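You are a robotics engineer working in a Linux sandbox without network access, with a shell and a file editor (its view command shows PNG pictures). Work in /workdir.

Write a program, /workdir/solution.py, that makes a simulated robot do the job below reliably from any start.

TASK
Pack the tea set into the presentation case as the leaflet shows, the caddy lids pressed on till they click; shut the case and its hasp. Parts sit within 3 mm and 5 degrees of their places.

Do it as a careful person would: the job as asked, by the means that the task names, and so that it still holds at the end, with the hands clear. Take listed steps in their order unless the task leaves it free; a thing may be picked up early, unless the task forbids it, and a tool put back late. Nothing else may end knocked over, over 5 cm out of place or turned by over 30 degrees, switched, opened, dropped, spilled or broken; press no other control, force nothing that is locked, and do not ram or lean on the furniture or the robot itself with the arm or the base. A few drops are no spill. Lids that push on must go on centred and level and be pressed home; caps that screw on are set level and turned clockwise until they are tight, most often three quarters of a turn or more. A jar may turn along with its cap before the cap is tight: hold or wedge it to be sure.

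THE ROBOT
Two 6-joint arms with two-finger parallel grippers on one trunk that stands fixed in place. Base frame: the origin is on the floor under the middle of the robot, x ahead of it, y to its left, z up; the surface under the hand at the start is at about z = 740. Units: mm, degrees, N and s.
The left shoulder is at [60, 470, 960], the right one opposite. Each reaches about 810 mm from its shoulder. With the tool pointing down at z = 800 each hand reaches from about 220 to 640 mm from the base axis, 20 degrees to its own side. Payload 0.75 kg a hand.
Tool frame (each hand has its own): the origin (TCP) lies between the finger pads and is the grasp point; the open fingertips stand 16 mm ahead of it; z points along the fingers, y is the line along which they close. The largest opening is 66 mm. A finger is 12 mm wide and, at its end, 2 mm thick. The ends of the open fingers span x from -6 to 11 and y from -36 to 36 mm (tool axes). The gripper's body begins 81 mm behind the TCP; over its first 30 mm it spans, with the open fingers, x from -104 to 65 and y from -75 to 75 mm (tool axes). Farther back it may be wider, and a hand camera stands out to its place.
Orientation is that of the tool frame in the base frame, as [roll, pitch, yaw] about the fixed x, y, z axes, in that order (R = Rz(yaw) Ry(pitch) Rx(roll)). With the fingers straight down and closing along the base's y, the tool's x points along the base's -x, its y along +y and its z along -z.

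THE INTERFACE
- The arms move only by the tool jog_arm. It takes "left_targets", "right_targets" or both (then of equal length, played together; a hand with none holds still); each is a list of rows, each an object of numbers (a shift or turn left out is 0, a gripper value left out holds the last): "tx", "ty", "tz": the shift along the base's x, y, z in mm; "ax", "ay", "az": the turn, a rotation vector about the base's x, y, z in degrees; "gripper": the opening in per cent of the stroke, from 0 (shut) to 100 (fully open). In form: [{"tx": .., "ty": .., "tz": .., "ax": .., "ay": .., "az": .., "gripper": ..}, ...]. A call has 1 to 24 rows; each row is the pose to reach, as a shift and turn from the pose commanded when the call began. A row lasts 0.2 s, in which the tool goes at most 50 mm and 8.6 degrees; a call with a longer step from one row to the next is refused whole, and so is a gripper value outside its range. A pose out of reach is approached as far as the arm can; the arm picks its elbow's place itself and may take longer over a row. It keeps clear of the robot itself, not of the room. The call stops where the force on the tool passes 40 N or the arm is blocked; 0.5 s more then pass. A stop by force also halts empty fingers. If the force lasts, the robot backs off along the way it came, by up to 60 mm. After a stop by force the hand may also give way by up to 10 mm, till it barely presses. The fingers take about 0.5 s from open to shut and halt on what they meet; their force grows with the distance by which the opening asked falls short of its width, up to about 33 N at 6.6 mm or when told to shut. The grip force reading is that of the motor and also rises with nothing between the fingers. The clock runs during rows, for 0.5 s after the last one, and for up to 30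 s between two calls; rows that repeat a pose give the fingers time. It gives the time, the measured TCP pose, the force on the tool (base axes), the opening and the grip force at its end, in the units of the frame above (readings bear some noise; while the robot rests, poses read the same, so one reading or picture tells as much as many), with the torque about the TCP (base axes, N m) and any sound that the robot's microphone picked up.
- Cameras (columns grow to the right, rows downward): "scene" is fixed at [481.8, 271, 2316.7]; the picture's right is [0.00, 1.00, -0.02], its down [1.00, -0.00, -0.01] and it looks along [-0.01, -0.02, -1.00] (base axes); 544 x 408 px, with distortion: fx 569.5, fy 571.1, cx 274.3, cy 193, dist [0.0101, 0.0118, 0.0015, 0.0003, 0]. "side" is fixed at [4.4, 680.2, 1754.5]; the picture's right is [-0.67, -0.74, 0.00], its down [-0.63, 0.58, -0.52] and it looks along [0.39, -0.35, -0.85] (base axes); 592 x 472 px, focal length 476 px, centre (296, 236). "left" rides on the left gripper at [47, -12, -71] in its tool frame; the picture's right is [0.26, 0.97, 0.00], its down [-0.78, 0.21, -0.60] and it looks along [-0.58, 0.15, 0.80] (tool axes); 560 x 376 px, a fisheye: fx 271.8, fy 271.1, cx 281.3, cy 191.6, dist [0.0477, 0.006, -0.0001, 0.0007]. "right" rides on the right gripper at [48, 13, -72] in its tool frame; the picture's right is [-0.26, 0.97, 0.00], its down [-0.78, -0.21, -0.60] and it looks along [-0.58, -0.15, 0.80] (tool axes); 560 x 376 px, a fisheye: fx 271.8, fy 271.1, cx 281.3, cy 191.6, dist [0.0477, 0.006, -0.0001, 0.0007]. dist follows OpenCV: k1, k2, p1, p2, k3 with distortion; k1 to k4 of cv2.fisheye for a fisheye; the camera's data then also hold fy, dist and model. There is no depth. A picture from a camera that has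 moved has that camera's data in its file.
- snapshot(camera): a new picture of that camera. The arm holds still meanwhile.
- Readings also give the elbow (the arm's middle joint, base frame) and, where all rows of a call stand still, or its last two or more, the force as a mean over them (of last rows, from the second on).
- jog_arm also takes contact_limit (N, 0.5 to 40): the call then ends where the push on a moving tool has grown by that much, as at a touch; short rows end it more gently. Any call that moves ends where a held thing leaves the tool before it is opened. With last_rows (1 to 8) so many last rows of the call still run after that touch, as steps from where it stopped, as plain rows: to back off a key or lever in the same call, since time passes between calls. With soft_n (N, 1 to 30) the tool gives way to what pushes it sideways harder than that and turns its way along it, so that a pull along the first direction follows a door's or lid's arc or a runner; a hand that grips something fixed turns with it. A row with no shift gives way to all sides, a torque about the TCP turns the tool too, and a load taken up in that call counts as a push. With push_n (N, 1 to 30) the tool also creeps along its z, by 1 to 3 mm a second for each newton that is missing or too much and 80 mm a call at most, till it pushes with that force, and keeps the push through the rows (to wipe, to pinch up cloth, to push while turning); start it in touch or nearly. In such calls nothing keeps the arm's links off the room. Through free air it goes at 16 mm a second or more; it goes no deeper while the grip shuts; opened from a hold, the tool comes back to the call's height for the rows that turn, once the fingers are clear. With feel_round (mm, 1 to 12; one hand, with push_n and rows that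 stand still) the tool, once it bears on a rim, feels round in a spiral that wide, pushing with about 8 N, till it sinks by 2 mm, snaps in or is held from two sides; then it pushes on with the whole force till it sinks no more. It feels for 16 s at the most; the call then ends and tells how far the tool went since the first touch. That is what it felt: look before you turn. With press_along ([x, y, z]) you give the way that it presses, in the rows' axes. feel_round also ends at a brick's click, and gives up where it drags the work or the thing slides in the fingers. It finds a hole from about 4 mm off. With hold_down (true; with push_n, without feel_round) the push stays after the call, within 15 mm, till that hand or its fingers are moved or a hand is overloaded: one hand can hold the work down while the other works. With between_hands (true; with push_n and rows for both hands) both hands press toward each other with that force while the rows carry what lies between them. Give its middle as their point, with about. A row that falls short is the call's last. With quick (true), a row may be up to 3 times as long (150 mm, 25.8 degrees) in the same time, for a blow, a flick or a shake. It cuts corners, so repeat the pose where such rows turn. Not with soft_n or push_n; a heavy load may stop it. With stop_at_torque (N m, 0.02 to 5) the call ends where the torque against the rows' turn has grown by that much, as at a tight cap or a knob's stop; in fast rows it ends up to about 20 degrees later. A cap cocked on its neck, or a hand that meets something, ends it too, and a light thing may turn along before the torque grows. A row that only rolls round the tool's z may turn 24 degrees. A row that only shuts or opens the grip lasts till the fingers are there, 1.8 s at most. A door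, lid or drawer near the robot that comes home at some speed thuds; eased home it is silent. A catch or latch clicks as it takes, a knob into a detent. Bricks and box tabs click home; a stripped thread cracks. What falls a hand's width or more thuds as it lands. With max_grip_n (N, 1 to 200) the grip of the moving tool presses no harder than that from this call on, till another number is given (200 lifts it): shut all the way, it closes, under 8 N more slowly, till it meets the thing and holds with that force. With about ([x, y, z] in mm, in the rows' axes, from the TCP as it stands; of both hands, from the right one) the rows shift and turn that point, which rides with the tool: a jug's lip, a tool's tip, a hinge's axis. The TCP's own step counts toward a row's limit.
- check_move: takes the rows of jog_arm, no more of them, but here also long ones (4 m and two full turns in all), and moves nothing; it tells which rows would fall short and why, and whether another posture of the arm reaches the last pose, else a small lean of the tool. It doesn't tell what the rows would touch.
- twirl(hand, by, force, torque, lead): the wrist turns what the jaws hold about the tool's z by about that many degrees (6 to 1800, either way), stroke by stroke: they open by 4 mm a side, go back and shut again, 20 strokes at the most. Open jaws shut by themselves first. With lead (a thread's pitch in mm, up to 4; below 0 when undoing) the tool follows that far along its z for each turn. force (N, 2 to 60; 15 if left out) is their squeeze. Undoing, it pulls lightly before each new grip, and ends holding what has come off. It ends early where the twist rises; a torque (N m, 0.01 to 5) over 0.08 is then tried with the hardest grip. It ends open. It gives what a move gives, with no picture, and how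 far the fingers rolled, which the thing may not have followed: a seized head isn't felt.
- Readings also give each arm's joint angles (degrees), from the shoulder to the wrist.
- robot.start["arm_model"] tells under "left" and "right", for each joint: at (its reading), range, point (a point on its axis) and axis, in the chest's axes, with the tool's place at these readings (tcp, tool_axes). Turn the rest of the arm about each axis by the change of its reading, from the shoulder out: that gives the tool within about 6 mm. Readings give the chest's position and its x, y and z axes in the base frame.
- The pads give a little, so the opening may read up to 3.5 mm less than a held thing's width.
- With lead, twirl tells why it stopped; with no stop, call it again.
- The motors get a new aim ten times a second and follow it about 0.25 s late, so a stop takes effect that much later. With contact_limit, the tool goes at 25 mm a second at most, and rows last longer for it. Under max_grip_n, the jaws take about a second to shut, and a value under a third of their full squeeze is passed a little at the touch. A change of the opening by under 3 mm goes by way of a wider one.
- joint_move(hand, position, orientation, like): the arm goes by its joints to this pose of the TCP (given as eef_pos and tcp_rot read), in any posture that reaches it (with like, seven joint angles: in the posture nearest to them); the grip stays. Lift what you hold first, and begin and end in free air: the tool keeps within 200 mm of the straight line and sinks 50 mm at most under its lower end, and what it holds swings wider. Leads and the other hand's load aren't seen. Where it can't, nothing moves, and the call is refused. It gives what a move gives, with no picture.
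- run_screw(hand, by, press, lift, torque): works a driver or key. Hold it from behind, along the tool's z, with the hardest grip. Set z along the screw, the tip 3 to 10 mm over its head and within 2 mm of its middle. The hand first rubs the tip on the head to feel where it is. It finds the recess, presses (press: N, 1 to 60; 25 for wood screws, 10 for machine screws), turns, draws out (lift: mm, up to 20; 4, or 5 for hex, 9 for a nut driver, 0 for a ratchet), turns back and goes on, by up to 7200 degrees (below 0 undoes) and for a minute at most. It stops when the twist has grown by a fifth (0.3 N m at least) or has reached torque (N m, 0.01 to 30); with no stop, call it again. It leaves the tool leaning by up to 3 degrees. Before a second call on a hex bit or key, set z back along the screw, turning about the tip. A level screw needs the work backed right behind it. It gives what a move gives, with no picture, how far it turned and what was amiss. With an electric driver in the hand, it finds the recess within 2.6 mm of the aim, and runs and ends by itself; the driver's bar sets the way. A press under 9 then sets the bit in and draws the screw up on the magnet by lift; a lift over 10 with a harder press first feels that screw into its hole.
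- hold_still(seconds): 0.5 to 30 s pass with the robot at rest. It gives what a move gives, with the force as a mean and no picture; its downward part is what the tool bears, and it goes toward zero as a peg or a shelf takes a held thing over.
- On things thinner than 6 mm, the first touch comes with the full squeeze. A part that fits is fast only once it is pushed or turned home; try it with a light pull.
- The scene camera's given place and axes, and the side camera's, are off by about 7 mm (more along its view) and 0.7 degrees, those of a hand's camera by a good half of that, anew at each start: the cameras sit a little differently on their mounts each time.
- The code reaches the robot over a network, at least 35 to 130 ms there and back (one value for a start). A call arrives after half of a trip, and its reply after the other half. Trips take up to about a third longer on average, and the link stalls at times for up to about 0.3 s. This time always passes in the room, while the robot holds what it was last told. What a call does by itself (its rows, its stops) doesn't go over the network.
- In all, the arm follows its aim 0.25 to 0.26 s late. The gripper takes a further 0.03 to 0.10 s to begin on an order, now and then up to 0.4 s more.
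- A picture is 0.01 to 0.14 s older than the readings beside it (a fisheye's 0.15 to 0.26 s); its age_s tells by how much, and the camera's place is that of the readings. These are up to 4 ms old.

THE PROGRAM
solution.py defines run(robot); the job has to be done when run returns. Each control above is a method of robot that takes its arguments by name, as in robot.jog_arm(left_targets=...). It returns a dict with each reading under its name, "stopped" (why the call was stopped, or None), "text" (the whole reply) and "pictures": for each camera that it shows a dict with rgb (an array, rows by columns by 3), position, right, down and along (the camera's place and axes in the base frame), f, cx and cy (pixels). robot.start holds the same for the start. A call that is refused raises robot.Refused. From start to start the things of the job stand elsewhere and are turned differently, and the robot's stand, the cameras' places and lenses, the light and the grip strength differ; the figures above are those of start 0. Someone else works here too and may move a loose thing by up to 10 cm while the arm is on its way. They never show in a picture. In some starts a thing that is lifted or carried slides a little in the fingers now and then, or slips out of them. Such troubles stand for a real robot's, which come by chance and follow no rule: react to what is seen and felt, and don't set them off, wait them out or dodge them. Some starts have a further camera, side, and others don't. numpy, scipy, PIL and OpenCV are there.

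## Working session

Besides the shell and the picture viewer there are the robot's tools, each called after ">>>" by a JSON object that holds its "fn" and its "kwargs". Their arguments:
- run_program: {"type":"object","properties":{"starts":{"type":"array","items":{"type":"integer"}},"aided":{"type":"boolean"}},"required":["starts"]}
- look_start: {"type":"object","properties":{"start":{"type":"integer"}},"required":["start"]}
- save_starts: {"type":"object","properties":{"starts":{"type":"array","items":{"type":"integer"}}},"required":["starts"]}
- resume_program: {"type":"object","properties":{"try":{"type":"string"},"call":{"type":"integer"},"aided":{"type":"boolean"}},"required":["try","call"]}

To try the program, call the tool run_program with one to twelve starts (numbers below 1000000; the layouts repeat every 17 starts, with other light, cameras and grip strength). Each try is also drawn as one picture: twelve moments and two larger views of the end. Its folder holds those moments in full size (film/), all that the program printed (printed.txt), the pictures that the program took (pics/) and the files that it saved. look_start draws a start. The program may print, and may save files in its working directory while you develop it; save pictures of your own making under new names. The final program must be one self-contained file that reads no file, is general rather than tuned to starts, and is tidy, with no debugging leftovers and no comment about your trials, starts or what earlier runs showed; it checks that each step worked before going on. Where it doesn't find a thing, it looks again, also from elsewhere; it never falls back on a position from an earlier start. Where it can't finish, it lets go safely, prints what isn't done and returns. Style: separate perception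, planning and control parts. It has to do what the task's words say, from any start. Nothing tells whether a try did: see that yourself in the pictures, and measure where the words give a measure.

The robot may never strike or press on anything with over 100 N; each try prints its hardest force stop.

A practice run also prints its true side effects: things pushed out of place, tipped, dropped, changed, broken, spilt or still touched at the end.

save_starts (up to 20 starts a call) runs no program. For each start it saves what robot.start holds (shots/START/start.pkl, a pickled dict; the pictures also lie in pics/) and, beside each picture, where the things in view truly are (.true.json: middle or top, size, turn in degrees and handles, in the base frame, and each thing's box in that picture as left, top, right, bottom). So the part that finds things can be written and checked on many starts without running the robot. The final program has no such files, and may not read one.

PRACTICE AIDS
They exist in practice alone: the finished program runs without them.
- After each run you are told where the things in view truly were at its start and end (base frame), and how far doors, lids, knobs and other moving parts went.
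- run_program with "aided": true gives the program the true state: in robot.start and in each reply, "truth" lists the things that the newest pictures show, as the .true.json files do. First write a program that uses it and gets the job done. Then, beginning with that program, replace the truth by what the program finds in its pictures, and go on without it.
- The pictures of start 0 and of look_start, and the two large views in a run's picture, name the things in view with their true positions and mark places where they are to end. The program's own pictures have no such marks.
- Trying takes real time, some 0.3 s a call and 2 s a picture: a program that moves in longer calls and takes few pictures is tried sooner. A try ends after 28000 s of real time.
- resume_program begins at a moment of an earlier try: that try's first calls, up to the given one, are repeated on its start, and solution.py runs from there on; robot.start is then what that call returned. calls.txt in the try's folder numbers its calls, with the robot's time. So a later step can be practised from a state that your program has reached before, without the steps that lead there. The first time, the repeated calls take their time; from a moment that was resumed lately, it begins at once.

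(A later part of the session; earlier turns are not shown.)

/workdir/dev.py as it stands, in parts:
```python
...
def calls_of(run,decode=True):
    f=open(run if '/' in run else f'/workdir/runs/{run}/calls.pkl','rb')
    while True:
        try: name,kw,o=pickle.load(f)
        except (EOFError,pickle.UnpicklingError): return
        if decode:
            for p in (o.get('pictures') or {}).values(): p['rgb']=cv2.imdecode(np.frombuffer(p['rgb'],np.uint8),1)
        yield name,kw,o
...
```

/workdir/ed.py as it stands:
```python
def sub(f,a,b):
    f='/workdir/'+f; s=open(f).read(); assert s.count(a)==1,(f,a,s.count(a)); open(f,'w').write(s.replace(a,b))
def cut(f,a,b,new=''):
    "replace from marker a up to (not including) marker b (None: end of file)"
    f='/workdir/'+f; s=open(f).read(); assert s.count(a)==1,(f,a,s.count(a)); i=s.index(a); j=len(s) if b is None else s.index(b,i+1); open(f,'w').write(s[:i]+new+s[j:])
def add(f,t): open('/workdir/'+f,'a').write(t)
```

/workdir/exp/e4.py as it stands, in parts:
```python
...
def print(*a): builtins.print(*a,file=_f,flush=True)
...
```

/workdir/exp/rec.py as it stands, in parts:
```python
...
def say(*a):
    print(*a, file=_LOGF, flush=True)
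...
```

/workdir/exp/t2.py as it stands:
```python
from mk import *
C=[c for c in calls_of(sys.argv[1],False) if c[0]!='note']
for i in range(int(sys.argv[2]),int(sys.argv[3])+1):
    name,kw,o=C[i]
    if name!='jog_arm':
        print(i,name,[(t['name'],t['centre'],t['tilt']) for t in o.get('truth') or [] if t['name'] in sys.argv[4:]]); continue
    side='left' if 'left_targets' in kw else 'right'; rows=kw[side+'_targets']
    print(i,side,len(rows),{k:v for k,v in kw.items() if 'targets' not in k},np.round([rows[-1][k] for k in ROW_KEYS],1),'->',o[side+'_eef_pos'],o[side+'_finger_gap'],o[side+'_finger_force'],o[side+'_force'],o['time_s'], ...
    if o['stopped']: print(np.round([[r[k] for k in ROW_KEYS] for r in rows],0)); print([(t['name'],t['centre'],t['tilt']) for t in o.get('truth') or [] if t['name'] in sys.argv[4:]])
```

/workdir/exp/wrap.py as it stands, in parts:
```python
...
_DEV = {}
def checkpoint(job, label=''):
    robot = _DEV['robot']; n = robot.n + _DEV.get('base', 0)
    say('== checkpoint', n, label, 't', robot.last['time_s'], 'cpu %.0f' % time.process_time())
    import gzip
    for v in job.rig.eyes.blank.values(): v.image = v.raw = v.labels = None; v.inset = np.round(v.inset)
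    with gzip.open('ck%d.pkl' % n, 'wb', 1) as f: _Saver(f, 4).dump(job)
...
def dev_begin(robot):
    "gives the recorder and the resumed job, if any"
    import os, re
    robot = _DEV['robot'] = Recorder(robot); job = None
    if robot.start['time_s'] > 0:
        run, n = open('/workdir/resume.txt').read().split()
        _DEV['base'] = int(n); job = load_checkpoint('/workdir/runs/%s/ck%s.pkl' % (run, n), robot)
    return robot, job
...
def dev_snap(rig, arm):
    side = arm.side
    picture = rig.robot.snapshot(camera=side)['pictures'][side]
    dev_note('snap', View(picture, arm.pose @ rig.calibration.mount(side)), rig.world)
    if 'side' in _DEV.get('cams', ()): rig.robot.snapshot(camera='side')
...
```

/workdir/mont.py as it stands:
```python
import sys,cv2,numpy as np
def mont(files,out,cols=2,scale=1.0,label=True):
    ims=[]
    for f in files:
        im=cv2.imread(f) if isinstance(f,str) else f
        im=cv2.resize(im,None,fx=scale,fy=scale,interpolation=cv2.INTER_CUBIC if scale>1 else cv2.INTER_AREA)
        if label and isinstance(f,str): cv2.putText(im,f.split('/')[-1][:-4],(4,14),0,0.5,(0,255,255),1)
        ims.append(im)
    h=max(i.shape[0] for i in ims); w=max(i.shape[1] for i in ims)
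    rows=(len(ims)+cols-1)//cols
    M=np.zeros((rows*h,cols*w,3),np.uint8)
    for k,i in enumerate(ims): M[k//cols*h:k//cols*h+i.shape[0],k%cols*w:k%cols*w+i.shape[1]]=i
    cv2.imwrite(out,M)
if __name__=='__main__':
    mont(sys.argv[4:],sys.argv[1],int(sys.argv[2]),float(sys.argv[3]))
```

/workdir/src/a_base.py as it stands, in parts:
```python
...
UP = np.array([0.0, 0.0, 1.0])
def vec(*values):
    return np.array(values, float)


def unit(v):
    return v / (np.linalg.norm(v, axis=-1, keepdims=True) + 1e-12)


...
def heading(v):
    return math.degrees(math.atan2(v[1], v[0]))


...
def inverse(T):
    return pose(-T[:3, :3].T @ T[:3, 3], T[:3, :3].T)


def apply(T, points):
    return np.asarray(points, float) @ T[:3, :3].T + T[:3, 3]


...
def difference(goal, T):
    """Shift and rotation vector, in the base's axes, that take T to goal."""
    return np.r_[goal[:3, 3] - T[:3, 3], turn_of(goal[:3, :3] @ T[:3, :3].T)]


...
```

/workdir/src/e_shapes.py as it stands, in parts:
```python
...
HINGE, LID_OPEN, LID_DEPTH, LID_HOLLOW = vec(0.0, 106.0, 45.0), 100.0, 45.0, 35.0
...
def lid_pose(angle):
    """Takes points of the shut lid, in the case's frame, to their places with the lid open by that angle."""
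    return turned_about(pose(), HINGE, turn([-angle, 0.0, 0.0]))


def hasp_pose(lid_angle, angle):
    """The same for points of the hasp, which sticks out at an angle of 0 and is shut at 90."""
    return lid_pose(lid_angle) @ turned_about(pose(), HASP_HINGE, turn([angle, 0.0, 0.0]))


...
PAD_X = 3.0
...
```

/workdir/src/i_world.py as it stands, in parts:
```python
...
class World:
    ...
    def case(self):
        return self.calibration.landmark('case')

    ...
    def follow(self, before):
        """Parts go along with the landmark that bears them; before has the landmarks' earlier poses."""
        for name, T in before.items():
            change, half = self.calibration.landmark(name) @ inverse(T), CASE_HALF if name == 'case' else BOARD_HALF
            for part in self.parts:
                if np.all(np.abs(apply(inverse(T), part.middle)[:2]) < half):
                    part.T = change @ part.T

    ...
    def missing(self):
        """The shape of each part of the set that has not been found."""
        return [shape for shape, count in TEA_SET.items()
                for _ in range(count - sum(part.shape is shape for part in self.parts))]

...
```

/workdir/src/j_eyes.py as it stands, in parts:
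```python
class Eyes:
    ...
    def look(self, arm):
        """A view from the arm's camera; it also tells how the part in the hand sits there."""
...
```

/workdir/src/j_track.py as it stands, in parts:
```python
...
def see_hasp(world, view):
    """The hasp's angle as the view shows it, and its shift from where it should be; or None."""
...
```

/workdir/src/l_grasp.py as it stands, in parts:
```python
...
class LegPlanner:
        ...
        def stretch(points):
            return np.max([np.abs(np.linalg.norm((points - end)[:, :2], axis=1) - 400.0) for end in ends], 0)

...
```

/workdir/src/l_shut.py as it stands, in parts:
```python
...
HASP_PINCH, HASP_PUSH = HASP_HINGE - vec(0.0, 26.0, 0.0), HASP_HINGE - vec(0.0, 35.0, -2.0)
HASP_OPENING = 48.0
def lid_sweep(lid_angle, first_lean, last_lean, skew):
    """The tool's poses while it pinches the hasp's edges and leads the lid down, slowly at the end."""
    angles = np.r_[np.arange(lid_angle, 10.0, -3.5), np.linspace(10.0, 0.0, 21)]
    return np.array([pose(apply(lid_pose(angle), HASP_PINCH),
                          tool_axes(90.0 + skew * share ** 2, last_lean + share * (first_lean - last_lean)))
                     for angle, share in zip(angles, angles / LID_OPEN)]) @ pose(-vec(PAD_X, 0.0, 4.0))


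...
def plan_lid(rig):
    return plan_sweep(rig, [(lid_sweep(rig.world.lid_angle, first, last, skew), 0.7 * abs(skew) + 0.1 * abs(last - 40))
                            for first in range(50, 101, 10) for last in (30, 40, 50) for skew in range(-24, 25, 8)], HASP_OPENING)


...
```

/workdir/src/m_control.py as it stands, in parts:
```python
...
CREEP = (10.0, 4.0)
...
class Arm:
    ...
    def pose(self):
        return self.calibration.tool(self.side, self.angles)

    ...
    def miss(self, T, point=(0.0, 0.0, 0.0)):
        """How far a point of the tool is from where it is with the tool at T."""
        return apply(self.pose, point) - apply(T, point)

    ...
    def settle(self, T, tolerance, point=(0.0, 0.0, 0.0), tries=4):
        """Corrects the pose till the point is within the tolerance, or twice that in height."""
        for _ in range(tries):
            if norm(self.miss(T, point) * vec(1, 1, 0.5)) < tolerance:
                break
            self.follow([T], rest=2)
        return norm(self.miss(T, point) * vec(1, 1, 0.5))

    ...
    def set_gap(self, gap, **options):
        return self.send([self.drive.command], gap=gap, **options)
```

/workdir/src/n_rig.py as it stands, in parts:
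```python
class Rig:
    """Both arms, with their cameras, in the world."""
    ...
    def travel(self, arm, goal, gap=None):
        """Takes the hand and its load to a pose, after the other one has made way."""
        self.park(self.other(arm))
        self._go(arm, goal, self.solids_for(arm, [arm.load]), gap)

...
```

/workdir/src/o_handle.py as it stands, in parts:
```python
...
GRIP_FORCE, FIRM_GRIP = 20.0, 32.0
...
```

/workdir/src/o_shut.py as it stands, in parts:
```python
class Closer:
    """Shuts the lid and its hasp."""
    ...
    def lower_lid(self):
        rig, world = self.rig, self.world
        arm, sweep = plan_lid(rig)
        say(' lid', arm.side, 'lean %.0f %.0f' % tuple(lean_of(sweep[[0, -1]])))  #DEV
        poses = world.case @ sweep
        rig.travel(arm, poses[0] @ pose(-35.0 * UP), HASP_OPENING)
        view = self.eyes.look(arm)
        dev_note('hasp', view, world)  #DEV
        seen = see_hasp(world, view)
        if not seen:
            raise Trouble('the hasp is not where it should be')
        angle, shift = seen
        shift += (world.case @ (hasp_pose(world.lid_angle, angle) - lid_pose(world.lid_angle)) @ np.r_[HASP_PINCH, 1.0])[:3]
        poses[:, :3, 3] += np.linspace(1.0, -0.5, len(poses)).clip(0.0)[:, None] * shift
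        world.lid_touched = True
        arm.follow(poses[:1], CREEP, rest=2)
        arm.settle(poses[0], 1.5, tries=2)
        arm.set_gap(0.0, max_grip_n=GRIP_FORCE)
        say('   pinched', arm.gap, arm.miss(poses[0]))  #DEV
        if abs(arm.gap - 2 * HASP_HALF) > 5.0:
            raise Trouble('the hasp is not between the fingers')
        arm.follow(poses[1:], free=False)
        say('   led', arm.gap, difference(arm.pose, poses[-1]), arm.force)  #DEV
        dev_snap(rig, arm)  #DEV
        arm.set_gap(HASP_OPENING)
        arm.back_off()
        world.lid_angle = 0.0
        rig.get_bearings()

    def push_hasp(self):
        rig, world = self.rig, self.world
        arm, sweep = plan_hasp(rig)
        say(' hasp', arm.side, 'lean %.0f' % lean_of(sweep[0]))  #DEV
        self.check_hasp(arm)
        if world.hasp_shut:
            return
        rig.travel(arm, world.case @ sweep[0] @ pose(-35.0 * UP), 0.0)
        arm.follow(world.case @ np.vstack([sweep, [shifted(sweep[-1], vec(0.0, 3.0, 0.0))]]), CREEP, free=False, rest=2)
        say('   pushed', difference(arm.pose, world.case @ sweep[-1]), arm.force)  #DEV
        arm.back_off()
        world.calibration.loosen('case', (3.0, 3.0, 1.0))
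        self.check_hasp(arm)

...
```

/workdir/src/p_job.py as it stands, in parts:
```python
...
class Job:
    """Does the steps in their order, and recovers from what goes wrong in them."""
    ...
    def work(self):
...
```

```bash
cd /workdir; cat lg; grep -n "scoop" runs/025_start2/log.txt | head -3; n=$(grep -n "packing the scoop" runs/025_start2/log.txt | head -1 | cut -d: -f1); tail -n +$n runs/025_start2/log.txt | grep -v inspected | grep -v "   judged" | cut -c1-190 | head -70
```

```text
#!/bin/bash
# lg RUN [from [to]]
grep -v "^left_\|^right_\|^chest\|^right joints\|^left joints" /workdir/runs/$1/log.txt | cut -c1-210 | sed -n "${2:-1},${3:-\$}p"
340:== checkpoint 550 packing the scoop t 984.8 cpu 116
341: leg scoop right risk 0.80 lean 0 tilt 0 [292.  -4. 740.]
342:   hover #552 scoop merit 0.85 d [ 0.4 -0.1 -0.6  0.  -0.  -0.1] tilt 0.0 {'c': '13/25', 'r': '56/57'} 
== checkpoint 550 packing the scoop t 984.8 cpu 116
 leg scoop right risk 0.80 lean 0 tilt 0 [292.  -4. 740.]
   hover #552 scoop merit 0.85 d [ 0.4 -0.1 -0.6  0.  -0.  -0.1] tilt 0.0 {'c': '13/25', 'r': '56/57'} 
   reached [-0.4  0.5  0.8]
   grip [-0.3  0.1  0.4] gap 23.1 width 24.2
   put risk 0.06
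   call 557 jog_arm {'stopped': 'stopped in row 8 (right hand): the held thing left the tool; the commanded pose is now the measured one'}
!! trouble: the scoop has slipped out of the fingers 
   case seen [(55784, 100.0)]
  stock [('scoop', np.float64(0.85), array([ 416., -163.,  756.]), 0)] unsure 0 spots 0 missing []
== checkpoint 588 packing the scoop t 1044.2 cpu 123
 leg scoop right risk 0.80 lean 0 tilt 0 [294.  -4. 740.]
   hover #590 scoop merit 0.86 d [ 0.5 -0.3 -0.7  0.  -0.  -0.2] tilt 0.0 {'c': '9/23', 'r': '53/55'} 
   reached [-1.4 -0.1  0.9]
   grip [0.  1.5 0.7] gap 23.1 width 24.2
   put risk 0.06
   call 595 jog_arm {'stopped': 'stopped in row 3 (right hand): the held thing left the tool; the commanded pose is now the measured one'}
!! trouble: the scoop has slipped out of the fingers 
   case seen [(56000, 100.0)]
  stock [('scoop', np.float64(0.57), array([ 420., -166.,  756.]), 0)] unsure 0 spots 0 missing []
== checkpoint 626 packing the scoop t 1105.1 cpu 131
 leg scoop right risk 0.80 lean 0 tilt 0 [294.  -2. 740.]
   hover #628 scoop merit 0.86 d [ 0.7 -1.2 -0.6  0.   0.  -0.1] tilt 0.0 {'c': '9/25', 'r': '53/54'} 
   reached [-1.  -0.2  0. ]
   grip [-0.9 -0.3 -0.3] gap 23.2 width 24.2
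   put risk 0.06
   held #637 scoop merit 0.90 d [ 0.3  0.6 -0.8  0.2 -0.2 -0.2] tilt 0.3 {'c': '15/16', 'l': '25/27'} 
   above [ 0.7 -0.5 -0.4] stop 0.0
   lowered [ 0.4 -1.2 -1.7] aim 0.0
   left #642 scoop merit 0.88 d [-1.4 -1.9 -0.8 -0.   0.  -0.1] tilt 0.0 {'c': '20/22', 'l': '37/38'} 
== checkpoint 642 packing the scoop t 1131.6 cpu 132
 leg scoop left risk 0.43 lean 0 tilt 0 final
   hover #645 scoop merit 0.89 d [ 0.2  0.4  0.2 -0.   0.  -0.1] tilt 0.0 {'c': '18/19', 'r': '51/52'} 
   reached [ 0.8 -0.5 -0.4]
   grip [ 0.5 -0.4 -2.2] gap 23.0 width 24.2
   put risk 0.22
   held #651 scoop merit 0.78 d [ 0.  -0.6  0.4 -0.9  0.2  0.1] tilt 0.2 {'c': '22/27', 'r': '6/8'} 
   held #653 scoop merit 0.84 d [-0.1 -0.  -0.   0.1  0.4  0.1] tilt 1.4 {'c': '24/26'} 
   way [ 0.  1. -0.] [6.9 7.2]
   above [ 1.5 -0.6  1.8] stop 0.6
   entered [ 2.  -1.1  1.6] entry 7.5 turn [ 0.1 -0.2  0.1]
   left #662 scoop merit 0.90 d [ 2.1 -0.1  0.9 -0.7  1.8 -0.1] tilt 1.9 {'c': '32/37', 'r': '22/23'} 
== checkpoint 662 checking the parts t 1163.0 cpu 134
== checkpoint 667 shutting the lid t 1173.6 cpu 136
 lid left lean 80 40
   hasp #670 {} 
   hasp (0.9548648117925738, (14, array([-0.1, -0.2,  0.5])))
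   pinched 23.2 [ 2.9 -0.1 -0.4]
   call 673 jog_arm {'stopped': 'stopped in row 24 (left hand): the held thing left the tool; the commanded pose is now the measured one', 'heard': 'thud'}
   led 0.0 [13.1 -3.  65.5  0.3 -6.3 -0.3] [ 0.4 -0.4 -0.1]
   snap #674 {} 
   case seen [(63792, 0.0), (49880, 45.0), (32744, 60.0), (7304, 75.0), (-9888, 88.0), (-25936, 100.0)]
== checkpoint 678 shutting the hasp t 1202.2 cpu 141
 hasp left lean 42
   hasp #680 {'c': '51/57', 'l': '16/20', 'r': '0/12'} 
   hasp (0.8723659583939546, (0, array([-0.3, -1.8, -0.3])))
   pushed [-3.5 -1.9 -1.2  0.2 -0.  -0.8] [-6.4  7.9  5.3]
   hasp #686 {'c': '53/59', 'l': '18/19', 'r': '4/11'} 
   hasp (0.9226325962652359, (86, array([ 0.3, -1.2,  0.1])))
== checkpoint 686 clearing the hands t 1225.9 cpu 142
== checkpoint 687 end t 1229.8 cpu 142
```

```bash
cd /workdir; for r in runs/02[2-5]_start*; do echo $r; grep -h -E "^ lid|pinched|   led|left the tool|thud|hasp \(|pushed" $r/log.txt | cut -c1-170; done 2>/dev/null | head -90; grep -h "pressed" runs/025*/log.txt | cut -c1-100
```

```text
runs/022_start13
runs/022_start14
runs/023_start14
runs/023_start20
runs/023_start3
   call 232 jog_arm {'heard': 'thud'}
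runs/023_start31
runs/023_start4
   call 153 jog_arm {'stopped': 'stopped in row 7 (left hand): the held thing left the tool; the commanded pose is now the measured one'}
runs/023_start9
runs/024_start10
runs/024_start13
runs/024_start20
runs/024_start31
runs/024_start4
runs/024_start9
runs/025_start0
   call 197 jog_arm {'heard': 'thud', 'hardest press of base, trunk or arm so far': '37 N'}
 lid left lean 50 40
   hasp (0.9175647109424379, (8, array([-0.2, -0.2, -0.8])))
   pinched 24.0 [ 0.7 -0.9  0.5]
   call 693 jog_arm {'stopped': 'stopped in row 24 (left hand): the held thing left the tool; the commanded pose is now the measured one', 'heard': 'thud', 'hardest press
   led 0.0 [16.3  2.1 69.8  1.  -1.3 -0.1] [ 1.1 -1.1 -5.9]
   hasp (0.9292361271587295, (-8, array([-0.5, -0.5, -0.3])))
   call 703 jog_arm {'heard': 'thud', 'hardest press of base, trunk or arm so far': '37 N'}
   pushed [-1.6 -1.9 -1.7  0.1 -0.1 -0.4] [-6.   5.3  4. ]
   hasp (0.9325138981376389, (88, array([-0.1, -1.1, -0.2])))
runs/025_start1
 lid left lean 80 40
   hasp (0.9270463000078774, (14, array([ 0.2, -0.7, -1. ])))
   pinched 23.7 [ 0.6 -0.3  1. ]
   call 488 jog_arm {'stopped': 'stopped in row 24 (left hand): the held thing left the tool; the commanded pose is now the measured one', 'heard': 'thud'}
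   led 0.1 [12.5 -0.5 65.4 -0.3 -6.8 -0.3] [-0.4 -0.3  0.2]
   hasp (0.9207342481054703, (-4, array([-0.7, -0.2, -0.3])))
   pushed [-4.5 -4.6  0.2 -0.4  0.1 -0.5] [-6.9 10.8  5.8]
   hasp (0.9396225541674762, (84, array([-0.2, -0.5, -0.1])))
   hasp (0.940155847694429, (82, array([ 0.3, -0.4,  0.1])))
   pushed [-4.5 -2.5 -1.1  0.2  0.2 -0.6] [-6.3 10.1  3.8]
   hasp (0.9350706216767124, (86, array([ 0.1, -1.2, -0.1])))
runs/025_start2
   call 557 jog_arm {'stopped': 'stopped in row 8 (right hand): the held thing left the tool; the commanded pose is now the measured one'}
   call 595 jog_arm {'stopped': 'stopped in row 3 (right hand): the held thing left the tool; the commanded pose is now the measured one'}
 lid left lean 80 40
   hasp (0.9548648117925738, (14, array([-0.1, -0.2,  0.5])))
   pinched 23.2 [ 2.9 -0.1 -0.4]
   call 673 jog_arm {'stopped': 'stopped in row 24 (left hand): the held thing left the tool; the commanded pose is now the measured one', 'heard': 'thud'}
   led 0.0 [13.1 -3.  65.5  0.3 -6.3 -0.3] [ 0.4 -0.4 -0.1]
   hasp (0.8723659583939546, (0, array([-0.3, -1.8, -0.3])))
   pushed [-3.5 -1.9 -1.2  0.2 -0.  -0.8] [-6.4  7.9  5.3]
   hasp (0.9226325962652359, (86, array([ 0.3, -1.2,  0.1])))
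runs/025_start3
 lid left lean 80 40
   hasp (0.9420025671555364, (16, array([-0.1,  1.1,  0.8])))
   pinched 24.4 [-0.5  0.   3.2]
   call 578 jog_arm {'stopped': 'stopped in row 21 (left hand): the held thing left the tool; the commanded pose is now the measured one', 'heard': 'thud'}
   led 0.2 [ 44.6   2.8 121.    0.9 -13.2  -1. ] [-1.6  3.7 -2.7]
   hasp (0.9110423541131021, (4, array([-1.1,  0.7, -0.3])))
   pushed [-2.7 -2.7 -0.   0.2 -0.  -0.6] [-7.3 12.7  6.3]
   hasp (0.9068845153047124, (86, array([-0.5,  1.9, -0.1])))
runs/025_start7
 lid left lean 80 40
   hasp (0.9625732169221599, (16, array([-0.1,  0. ,  0.3])))
   pinched 24.3 [ 1.4 -1.   0.9]
   call 523 jog_arm {'stopped': 'stopped in row 24 (left hand): the held thing left the tool; the commanded pose is now the measured one', 'heard': 'thud'}
   led 0.0 [12.4  0.6 65.4  0.2 -6.7 -0.4] [ 0.1 -0.3  0.1]
   hasp (0.9242743038233913, (-6, array([-0.8,  0.6, -0.2])))
   pushed [-3.5 -2.8 -1.1 -0.   0.2 -0.8] [-5.6  8.5  4.7]
   hasp (0.9194226737386771, (86, array([ 0.2, -1.4, -0.1])))
runs/025_start9
 lid right lean 80 40
   hasp (0.9103912962585236, (22, array([-0.4, -1.6,  1.5])))
   pinched 25.7 [0.9 0.2 0.5]
   led 25.5 [ 5.3 -2.   4.6  0.  -0.6 -0.4] [-2.8 -9.2  8. ]
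   hasp (0.8897576528828638, (8, array([-1.6,  0.3, -0.6])))
   pushed [-3.8 -3.1 -0.5  0.1  0.2 -0.6] [-6.  11.1  3.6]
   hasp (0.9409708105913006, (86, array([0.3, 0.4, 0.2])))
   pressed 1.0 [ 0.1 -1.7  2.3] [-4.6  3.3  1.7] False
   pressed 8.0 [ 0.2 -2.   1. ] [ 3.3 -3.4 10.8] True
   pressed 1.0 [-0.3 -0.7  1.3] [-9.   7.1  5. ] True
   pressed 1.0 [0.8 0.3 1. ] [1.7 1.9 6.6] True
   pressed 1.0 [1.6 1.  2.1] [-5.5 -4.9  4.1] False
   pressed 8.0 [2.3 1.3 0.7] [-0.3 -1.  12.5] True
   pressed 1.0 [-0.1 -1.3  2. ] [-6.1  5.5  7.1] True
   pressed 1.0 [ 0.4 -0.2  0.4] [0.2 0.5 5.4] True
   pressed 1.0 [-0.   1.   1.6] [-3.7 -2.7  6.7] True
   pressed 1.0 [ 0.3 -0.1  1.7] [-10.3  -8.1   4.5] True
   pressed 1.0 [0.7 0.7 1.4] [1.7 1.3 6.1] True
   pressed 1.0 [0.3 0.7 1.9] [-5.6 -4.   7.2] True
   pressed 1.0 [ 0.9 -0.9  1. ] [-12.1 -11.1   5.1] True
   pressed 1.0 [ 1.  -0.5  0.6] [2.1 2.4 5.9] True
```

```bash
cd /workdir; for r in runs/01[4-9]_start* runs/02[01]_start*; do grep -H -E "^ lid|pinched|   led" $r/log.txt | cut -c6-170; done 2>/dev/null | head -40; grep -n "HASP\|LID_OPEN\|def lid_pose\|def hasp_pose" -A0 src/e_shapes.py; grep -n "def lid_pose" -A12 src/e_shapes.py; grep -n "PAD_X" src/e_shapes.py; grep -n "def hand_balls" -A22 src/*.py | cut -d- -f3-
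```

```text
019_start6/log.txt: lid left lean 50 40
019_start6/log.txt:   pinched 25.7 [ 1.1 -2.8  0.6]
019_start6/log.txt:   led 25.7 [-2.5 -2.4  1.5 -0.3 -0.1 -0.5] [ 11.3 -12.6  -0.3]
019_start6/log.txt:   led 25.8 [-1.2 -2.  -0.2 -0.2 -0.2 -0.5] [  8.6 -11.7  -1. ]
019_start6/log.txt:   led 25.7 [ 1.2 -0.7  0.4 -0.4  0.1  0.1] [ 1.4 -1.7  1.5]
019_start6/log.txt:   led 25.8 [ 2.6  0.9  0.6 -0.7  0.   0.6] [ 2.3 -2.1  2. ]
019_start6/log.txt:   led 25.8 [ 3.4  1.2  1.5 -0.7 -0.5  0.4] [ 3.  -2.2  2.4]
019_start6/log.txt:   led 25.7 [ 3.6  1.6  2.7  0.2 -0.3 -0.2] [0.3 3.2 6.8]
020_start6/log.txt: lid left lean 50 40
020_start6/log.txt:   pinched 25.6 [-0.2  0.2 -0.7]
020_start6/log.txt:   led 26.0 [ 4.2  1.3  3.1  0.6 -0.7 -0.6] [0.7 2.4 7.8]
17:HINGE, LID_OPEN, LID_DEPTH, LID_HOLLOW = vec(0.0, 106.0, 45.0), 100.0, 45.0, 35.0
18:HASP_HINGE, HASP_LENGTH, HASP_HALF = vec(0.0, -105.5, 61.5), 40.0, 13.0
--
44:HASP_PLATE = HASP_HINGE + np.array([(x, y, 0.0) for x, y in (
45:    (-HASP_HALF, 2.0), (HASP_HALF, 2.0), (HASP_HALF, -HASP_LENGTH), (-HASP_HALF, -HASP_LENGTH))])
46:HASP_BOX = (HASP_HINGE - vec(HASP_HALF, HASP_LENGTH, 5.0), HASP_HINGE + vec(HASP_HALF, 0.0, 3.0))
--
56:    return np.minimum(np.maximum(box_distance(points, *LID_BOX), -hollow), box_distance(points, *HASP_BOX))
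--
63:def lid_pose(angle):
--
68:def hasp_pose(lid_angle, angle):
--
70:    return lid_pose(lid_angle) @ turned_about(pose(), HASP_HINGE, turn([angle, 0.0, 0.0]))
63:def lid_pose(angle):
64-    """Takes points of the shut lid, in the case's frame, to their places with the lid open by that angle."""
65-    return turned_about(pose(), HINGE, turn([-angle, 0.0, 0.0]))
66-
67-
68-def hasp_pose(lid_angle, angle):
69-    """The same for points of the hasp, which sticks out at an angle of 0 and is shut at 90."""
70-    return lid_pose(lid_angle) @ turned_about(pose(), HASP_HINGE, turn([angle, 0.0, 0.0]))
71-
72-
73-def case_outline(eye):
74-    """The edges of the case's lower half that show from the eye."""
75-    pieces = []
137:PAD_X = 3.0
src/e_shapes.py:156:def hand_balls(gap):
    """Points on the hand with the room (mm) that each needs."""
    finger = np.array([(x, y, z, 0.06 * (16 - z)) for z, low, high, inner, outer in FINGER_SECTIONS
                       for x, y in ((low, inner), (high, inner), (low, outer), (high, outer))])
    balls = [np.c_[on_finger(finger[:, :3], sign, gap), finger[:, 3]] for sign in (1, -1)]
    for low, high, steps in HAND_BOXES:
        balls.append([(x, y, z, 7.0) for x in np.linspace(low[0], high[0], 2 + (steps == 2))
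                      for y in np.linspace(low[1], high[1], steps + 1) for z in (low[2], high[2])])
    return np.vstack(balls + [[(-8, 0, -150, 48), (0, 0, -200, 48)]])
```

```bash
cd /workdir; cat exp/raw.py; ./py exp/t2.py 025_start1 484 491 | cut -c1-220 | grep -v '^ *\[' ; ./py exp/raw.py 025_start1:485 025_start1:489 025_start9:$(grep -o "snap #[0-9]*" runs/025_start9/log.txt | tr -dc 0-9) 025_start3:579
```

```text
"raw.py run:n ... -> the pictures as they are, larger"
from nv import *
ims=[]
for a in sys.argv[1:]:
    run,n=a.split(':'); N={x['n']:x for x in notes(run)}; x=N[int(n)]; v=view_of(x); sh=S[x['shape']]
    im=draw(v,[(apply(x['T'],sh.outline(apply(inverse(x['T']),v.eye)).point),(0,0,255))],1.6); cv2.putText(im,a,(2,12),0,.45,(255,255,255)); ims.append(im)
mont(ims,'v/a.png',2,1)
484 left 4 {} [ -0.   -1.1 -20.3  -0.    0.2  -0.3] -> [587.4, 4.1, 1038.3] 48.3 0.0 [2.0, -2.9, 3.5] 883.2  
485 snapshot []
486 left 5 {} [30.7  1.5  0.8 -0.3 -0.7  0.7] -> [616.0, 5.0, 1031.0] 48.3 0.0 [-7.7, 9.4, 0.8] 885.0  
487 left 1 {'max_grip_n': 20.0} [0. 0. 0. 0. 0. 0.] -> [616.3, 4.1, 1031.9] 23.7 19.6 [-3.0, 4.4, 1.4] 886.8  
488 left 24 {} [-266.9    6.1 -162.6    0.8   34.6   -1.1] -> [350.2, 11.9, 880.6] 0.1 13.5 [-0.4, -0.3, 0.2] 892.6 stopped in row 24 (left hand): the held thing left the tool; the commanded pose is now the measured one 
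489 snapshot []
490 left 1 {} [0. 0. 0. 0. 0. 0.] -> [350.4, 11.8, 880.8] 47.7 0.1 [0.2, -1.4, -0.2] 893.8  
491 left 6 {} [-38.7   2.6  54.9  -0.7   3.8   0.7] -> [314.8, 16.6, 925.5] 47.7 0.1 [-0.2, 0.5, -5.5] 895.6  Traceback (most recent call last):
  File "/workdir/exp/raw.py", line 5, in <module>
    run,n=a.split(':'); N={x['n']:x for x in notes(run)}; x=N[int(n)]; v=view_of(x); sh=S[x['shape']]
                                                            ~^^^^^^^^
KeyError: 485
```

```bash
cd /workdir; cat > exp/pic.py <<'E'
"pic.py run:n ... -> the pictures of those calls"
from dev import *
from mont import mont
ims=[]; cols=2; sc=1.0
for a in sys.argv[1:]:
    if a.startswith('c='): cols=int(a[2:]); continue
    if a.startswith('s='): sc=float(a[2:]); continue
    run,ns=a.split(':'); C=[c for c in calls_of(run,False) if c[0]!='note']
    for n in ns.split(','):
        for p in C[int(n)][2]['pictures'].values():
            im=np.ascontiguousarray(cv2.imdecode(np.frombuffer(p['rgb'],np.uint8),1)[...,::-1]); cv2.putText(im,run+':'+n,(2,12),0,.45,(0,255,255)); ims.append(im)
mont(ims,'v/a.png',cols,sc)
E
grep "snap #" runs/025_start9/log.txt runs/020_start6/log.txt; ./py exp/pic.py 025_start1:485,489 025_start9:$(grep -o "snap #[0-9]*" runs/025_start9/log.txt | tr -dc 0-9) 025_start3:579
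```

```text
runs/025_start9/log.txt:   snap #466 {} 
runs/020_start6/log.txt:   snap #7 {} 
```

View /workdir/v/a.png

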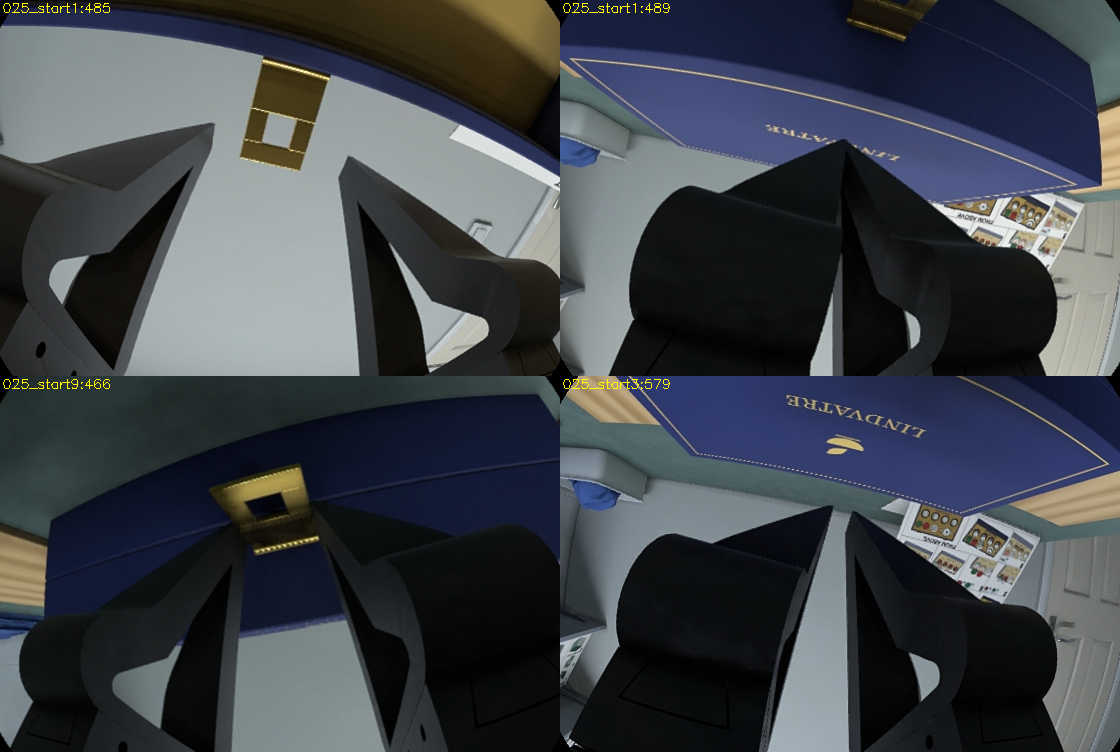

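```bash
cd /workdir; grep "checkpoint.*lid" runs/025_start[0137]/log.txt; cat > exp/e20.py <<'E'

def lower_lid(self):
    rig, world = self.rig, self.world
    arm, sweep = plan_lid(rig)
    poses = world.case @ sweep
    rig.travel(arm, poses[0] @ pose(-35.0 * UP), HASP_OPENING)
    view = self.eyes.look(arm)
    angle, shift = see_hasp(world, view)
    shift += (world.case @ (hasp_pose(world.lid_angle, angle) - lid_pose(world.lid_angle)) @ np.r_[HASP_PINCH, 1.0])[:3]
    poses[:, :3, 3] += np.linspace(1.0, -0.5, len(poses)).clip(0.0)[:, None] * shift
    arm.follow(poses[:1], CREEP, rest=2)
    arm.settle(poses[0], 1.5, tries=2)
    dev_snap(rig, arm)
    arm.set_gap(0.0, max_grip_n=GRIP_FORCE)
    dev_snap(rig, arm)
    for k in range(1, 28, 3):
        r = arm.follow(poses[k:k + 3], free=False)
        say('   led', k, arm.gap, r[arm.side + '_finger_force'], difference(arm.pose, poses[k + 2]), arm.force)
        dev_snap(rig, arm)
        if arm.gap < 10: break
def run(robot):
    robot, job = dev_begin(robot)
    for a in job.rig.arms: a.shunned = []
    lower_lid(Closer(job.rig))
E
./build exp/rec.py exp/wrap.py exp/e20.py; echo "025_start1 $(grep "checkpoint.*lid" runs/025_start1/log.txt | head -1 | cut -d' ' -f3)" > resume.txt; cat resume.txt
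```

```text
runs/025_start0/log.txt:== checkpoint 267 packing the teapot lid t 546.4 cpu 113
runs/025_start0/log.txt:== checkpoint 355 packing the red lid t 713.4 cpu 129
runs/025_start0/log.txt:== checkpoint 380 packing the green lid t 758.2 cpu 131
runs/025_start0/log.txt:== checkpoint 687 shutting the lid t 1268.5 cpu 160
runs/025_start1/log.txt:== checkpoint 156 packing the teapot lid t 313.4 cpu 61
runs/025_start1/log.txt:== checkpoint 242 packing the red lid t 468.0 cpu 70
runs/025_start1/log.txt:== checkpoint 257 packing the red lid t 495.9 cpu 72
runs/025_start1/log.txt:== checkpoint 277 packing the green lid t 530.9 cpu 74
runs/025_start1/log.txt:== checkpoint 292 packing the green lid t 557.5 cpu 76
runs/025_start1/log.txt:== checkpoint 482 shutting the lid t 873.7 cpu 97
runs/025_start3/log.txt:== checkpoint 163 packing the teapot lid t 317.5 cpu 69
runs/025_start3/log.txt:== checkpoint 297 packing the red lid t 550.4 cpu 87
runs/025_start3/log.txt:== checkpoint 311 packing the red lid t 575.4 cpu 89
runs/025_start3/log.txt:== checkpoint 333 packing the green lid t 611.7 cpu 91
runs/025_start3/log.txt:== checkpoint 353 packing the green lid t 645.3 cpu 92
runs/025_start3/log.txt:== checkpoint 571 shutting the lid t 1007.4 cpu 116
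runs/025_start7/log.txt:== checkpoint 154 packing the teapot lid t 329.9 cpu 80
runs/025_start7/log.txt:== checkpoint 239 packing the red lid t 474.9 cpu 89
runs/025_start7/log.txt:== checkpoint 253 packing the red lid t 501.4 cpu 91
runs/025_start7/log.txt:== checkpoint 276 packing the green lid t 539.0 cpu 93
runs/025_start7/log.txt:== checkpoint 290 packing the green lid t 562.1 cpu 94
runs/025_start7/log.txt:== checkpoint 518 shutting the lid t 915.8 cpu 120
3433 solution.py
025_start1 156
```

```bash
cd /workdir; echo "025_start1 482" > resume.txt
```

```text
(no output)
```

>>> {"fn": "resume_program", "kwargs": {"try": "025_start1", "call": 482, "aided": true}}

```text
start 1: the program ran to its end; ended at 896 s after 23 calls; force stops 0; side effects: none; picture: runs/026_start1/film.png
truly, at the start (base frame, mm): presentation case middle [555.0, 80.0, 762.0], turned -13.0 degrees; teapot middle [444.0, 445.0, 773.0], turned -3.0 degrees; infuser middle [291.0, 316.0, 764.0], turned 53.0 degrees; teapot lid middle [568.0, 570.0, 752.0], turned 3.0 degrees; pitcher middle [555.0, 394.0, 773.0], turned 172.0 degrees; tea sieve middle [466.0, 360.0, 757.0], turned -124.0 degrees; red caddy middle [581.0, 461.0, 777.0], turned 5.0 degrees; green caddy middle [390.0, 310.0, 777.0], turned 172.0 degrees; bamboo saucer middle [280.0, -289.0, 752.0], turned -88.0 degrees; flowered cup middle [463.0, -98.0, 760.0], turned 158.0 degrees; bamboo saucer middle [429.0, -257.0, 755.0], turned 161.0 degrees; flowered cup middle [615.0, -284.0, 765.0], turned -9.0 degrees; bamboo saucer middle [309.0, 145.0, 747.0], turned -135.0 degrees; flowered cup middle [711.0, -183.0, 757.0], turned -163.0 degrees; bamboo saucer middle [383.0, -342.0, 755.0],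 turned -178.0 degrees; flowered cup middle [407.0, -441.0, 757.0], turned 106.0 degrees
truly, at the end (base frame, mm): presentation case middle [470.0, 38.0, 762.0], turned -91.0 degrees; teapot middle [527.0, 128.0, 774.0], turned -91.0 degrees; infuser middle [528.0, 128.0, 785.0], turned -52.0 degrees; teapot lid middle [527.0, 127.0, 808.0], turned 176.0 degrees; pitcher middle [526.0, 26.0, 777.0], turned 113.0 degrees; tea sieve middle [525.0, 27.0, 801.0], turned -108.0 degrees; red caddy middle [525.0, -34.0, 781.0], turned -36.0 degrees; green caddy middle [525.0, -87.0, 781.0], turned 7.0 degrees; bamboo saucer middle [447.0, 0.0, 779.0], turned 139.0 degrees; flowered cup middle [453.0, 149.0, 793.0], turned 8.0 degrees; bamboo saucer middle [448.0, 76.0, 779.0], turned 140.0 degrees; flowered cup middle [448.0, 2.0, 793.0], turned 28.0 degrees; bamboo saucer middle [451.0, 150.0, 779.0], turned -114.0 degrees; flowered cup middle [448.0, 77.0, 793.0], turned -167.0 degrees; bamboo saucer middle [446.0, -72.0, 779.0], turned -163.0 degrees; flowered cup middle [447.0, -73.0, 793.0], turned 150.0 degrees
```

```bash
cd /workdir; ./lg 026_start1 | grep -v "snap #"; ./py exp/pic.py c=3 s=0.75 026_start1:$(grep -o "snap #[0-9]*" runs/026_start1/log.txt | tr -dc '0-9\n' | paste -sd,)
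```

```text
   hasp (0.9169880702945998, (14, array([ 0.4, -1.9, -1. ])))
   led 1 23.5 19.4 [-0.8 -0.7  0.1 -0.1 -0.2 -0.1] [ 12.9 -16.7  -1. ]
   led 4 23.4 19.4 [-0.3 -0.7 -2.   0.2 -0.  -0.1] [ 11.5 -15.7  -2.5]
   led 7 23.4 19.1 [ 0.3 -0.7 -3.5  0.   0.2 -0.2] [  9.7 -15.3  -4. ]
   led 10 23.4 18.9 [ 0.5 -0.5 -5.7  0.2  0.3 -0. ] [  9.  -17.4  -6. ]
   led 13 23.7 18.8 [ 2.4  1.  -5.6  0.1  0.1 -0. ] [  8.1 -14.6  -6.2]
   led 16 23.5 19.6 [ 5.1  2.9 -2.2  0.2  0.   0.5] [ 5.8 -9.4 -3.8]
   led 19 22.0 16.8 [ 4.9  4.3 -3.5 -0.   0.1  0.5] [ 3.3 -3.2  0.5]
   call 22 jog_arm {'stopped': 'stopped in row 4 (left hand): the held thing left the tool; the commanded pose is now the measured one', 'heard': 'thud'}
   led 22 0.2 10.2 [ 1.   0.4  0.8 -0.1 -0.4 -0.1] [ 0.3 -2.2 -2. ]
```

View /workdir/v/a.png

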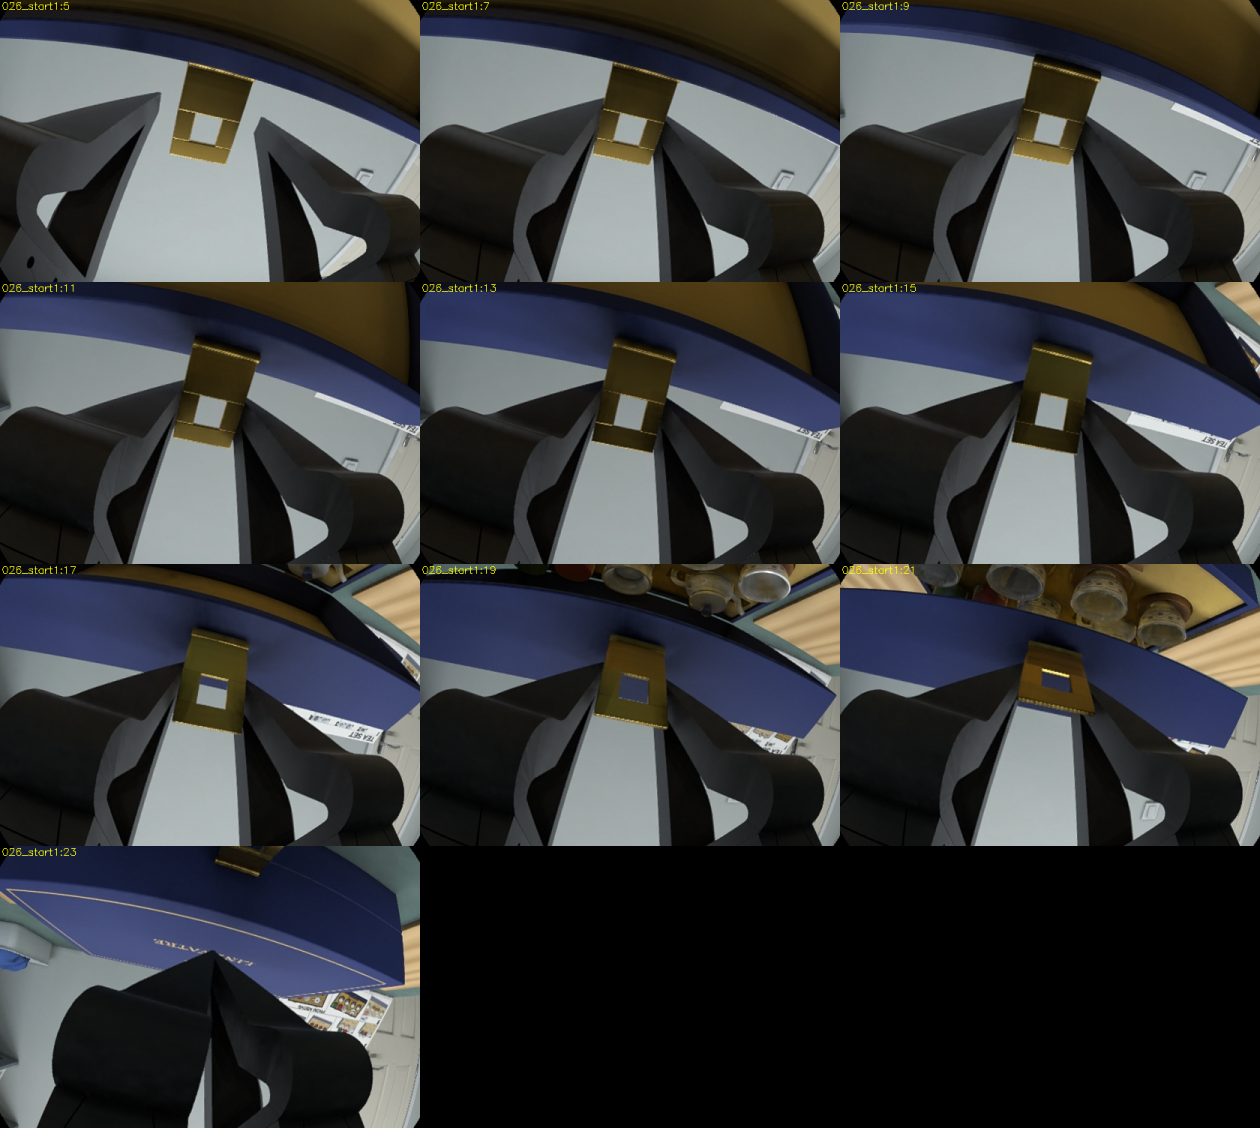

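```bash
cd /workdir; cat > /tmp/e.py <<'E'
from ed import *
sub('src/l_shut.py','''@ pose(-vec(PAD_X, 0.0, 4.0))
''','''@ pose(-vec(PAD_X, 0.0, 1.0))


def spokes(case, poses):
    """The directions from the lid's hinge to the poses."""
    return unit((apply(inverse(case), poses[:, :3, 3]) - HINGE) * vec(0, 1, 1)) @ case[:3, :3].T
''')
sub('src/o_shut.py','''        arm.set_gap(0.0, max_grip_n=GRIP_FORCE)''','''        arm.set_gap(0.0, max_grip_n=FIRM_GRIP)''')
sub('src/o_shut.py','''        arm.follow(poses[1:], free=False)
        say('   led', arm.gap, difference(arm.pose, poses[-1]), arm.force)  #DEV
        dev_snap(rig, arm)  #DEV
''','''        self.lead(arm, poses[1:])
''')
sub('src/o_shut.py','''    def push_hasp(self):''','''    def lead(self, arm, poses):
        """Leads the lid along its arc in stretches; after each, the arc's radius gives way to what the hand has met."""
        outward = spokes(self.world.case, poses)
        for last in [*range(3, len(poses) - 20, 4), len(poses) - 1]:
            stopped = arm.follow(poses[max(last - 3, 0) if last < len(poses) - 1 else (last - 20) // 4 * 4:last + 1], free=False)['stopped']
            say('   led', last, arm.gap, difference(arm.pose, poses[last]), 'radial %.1f' % (arm.miss(poses[last]) @ outward[last]), arm.force)  #DEV
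            dev_snap(self.rig, arm)  #DEV
            if stopped:
                return
            poses[:, :3, 3] += outward * (arm.miss(poses[last]) @ outward[last] - 1.0)

    def push_hasp(self):''')
cut('src/o_shut.py','''        for last in [*range''','''            say('   led''','''        for stretch in np.split(np.arange(len(poses)), range(4, len(poses) - 18, 4)):
            stopped, last = arm.follow(poses[stretch], free=False)['stopped'], stretch[-1]
''')
E
./py /tmp/e.py; sed -n 1,50p src/o_shut.py | tail -22; cat > exp/e13.py <<'E'

_stock = Rig.take_stock
def take_stock(self):
    _DEV['stock'] = _DEV.get('stock', 0) + 1
    if _DEV['stock'] > 7: raise SystemError('too many surveys')
    _stock(self)
Rig.take_stock = take_stock
def run(robot):
    robot, job = dev_begin(robot)
    job = job or Job(robot)
    for a in job.rig.arms: a.shunned = getattr(a, 'shunned', [])
    try:
        job.work()
        print('DONE')
    except (Trouble, SystemError) as e:
        print('FAILED', e)
    checkpoint(job, 'end')
    print('calls', robot.n, 'cpu %.0f' % time.process_time(), 'case', job.world.case[:2, 3], heading(job.world.case[:3, 0]), 'missing', [s.name for s in job.world.missing()])
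E
./build exp/rec.py exp/wrap.py exp/e13.py; cat resume.txt
```

```text
            raise Trouble('the hasp is not between the fingers')
        self.lead(arm, poses[1:])
        arm.set_gap(HASP_OPENING)
        arm.back_off()
        world.lid_angle = 0.0
        rig.get_bearings()

    def lead(self, arm, poses):
        """Leads the lid along its arc in stretches; after each, the arc's radius gives way to what the hand has met."""
        outward = spokes(self.world.case, poses)
        for stretch in np.split(np.arange(len(poses)), range(4, len(poses) - 18, 4)):
            stopped, last = arm.follow(poses[stretch], free=False)['stopped'], stretch[-1]
            say('   led', last, arm.gap, difference(arm.pose, poses[last]), 'radial %.1f' % (arm.miss(poses[last]) @ outward[last]), arm.force)  #DEV
            dev_snap(self.rig, arm)  #DEV
            if stopped:
                return
            poses[:, :3, 3] += outward * (arm.miss(poses[last]) @ outward[last] - 1.0)

    def push_hasp(self):
        rig, world = self.rig, self.world
        arm, sweep = plan_hasp(rig)
        say(' hasp', arm.side, 'lean %.0f' % lean_of(sweep[0]))  #DEV
3441 solution.py
025_start1 482
```

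>>> {"fn": "resume_program", "kwargs": {"try": "025_start1", "call": 482, "aided": true}}

```text
start 1: the program ran to its end; ended at 928 s after 30 calls; force stops 0; side effects: none; picture: runs/027_start1/film.png
truly, at the start (base frame, mm): presentation case middle [555.0, 80.0, 762.0], turned -13.0 degrees; teapot middle [444.0, 445.0, 773.0], turned -3.0 degrees; infuser middle [291.0, 316.0, 764.0], turned 53.0 degrees; teapot lid middle [568.0, 570.0, 752.0], turned 3.0 degrees; pitcher middle [555.0, 394.0, 773.0], turned 172.0 degrees; tea sieve middle [466.0, 360.0, 757.0], turned -124.0 degrees; red caddy middle [581.0, 461.0, 777.0], turned 5.0 degrees; green caddy middle [390.0, 310.0, 777.0], turned 172.0 degrees; bamboo saucer middle [280.0, -289.0, 752.0], turned -88.0 degrees; flowered cup middle [463.0, -98.0, 760.0], turned 158.0 degrees; bamboo saucer middle [429.0, -257.0, 755.0], turned 161.0 degrees; flowered cup middle [615.0, -284.0, 765.0], turned -9.0 degrees; bamboo saucer middle [309.0, 145.0, 747.0], turned -135.0 degrees; flowered cup middle [711.0, -183.0, 757.0], turned -163.0 degrees; bamboo saucer middle [383.0, -342.0, 755.0], turned -178.0 degrees; flowered cup middle [407.0, -441.0, 757.0], turned 106.0 degrees
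truly, at the end (base frame, mm): presentation case middle [475.0, 36.0, 762.0], turned -90.0 degrees; teapot middle [531.0, 127.0, 774.0], turned -90.0 degrees; teapot lid middle [531.0, 125.0, 808.0], turned 177.0 degrees; pitcher middle [531.0, 24.0, 777.0], turned 114.0 degrees; tea sieve middle [531.0, 25.0, 801.0], turned -107.0 degrees; red caddy middle [532.0, -36.0, 781.0], turned -35.0 degrees; green caddy middle [532.0, -88.0, 781.0], turned 8.0 degrees; bamboo saucer middle [453.0, -3.0, 779.0], turned 140.0 degrees; flowered cup middle [456.0, 146.0, 793.0], turned 9.0 degrees; bamboo saucer middle [453.0, 73.0, 779.0], turned 141.0 degrees; flowered cup middle [454.0, -1.0, 793.0], turned 29.0 degrees; bamboo saucer middle [455.0, 147.0, 779.0], turned -113.0 degrees; flowered cup middle [453.0, 74.0, 793.0], turned -166.0 degrees; bamboo saucer middle [454.0, -75.0, 779.0], turned -162.0 degrees; flowered cup middle [454.0, -75.0, 793.0], turned 151.0 degrees; bamboo scoop middle [404.0, 37.0, 782.0], turned 90.0 degrees
DONE
calls 30 cpu 7 case [480.7  33.1] -89.68384586303678 missing []
```

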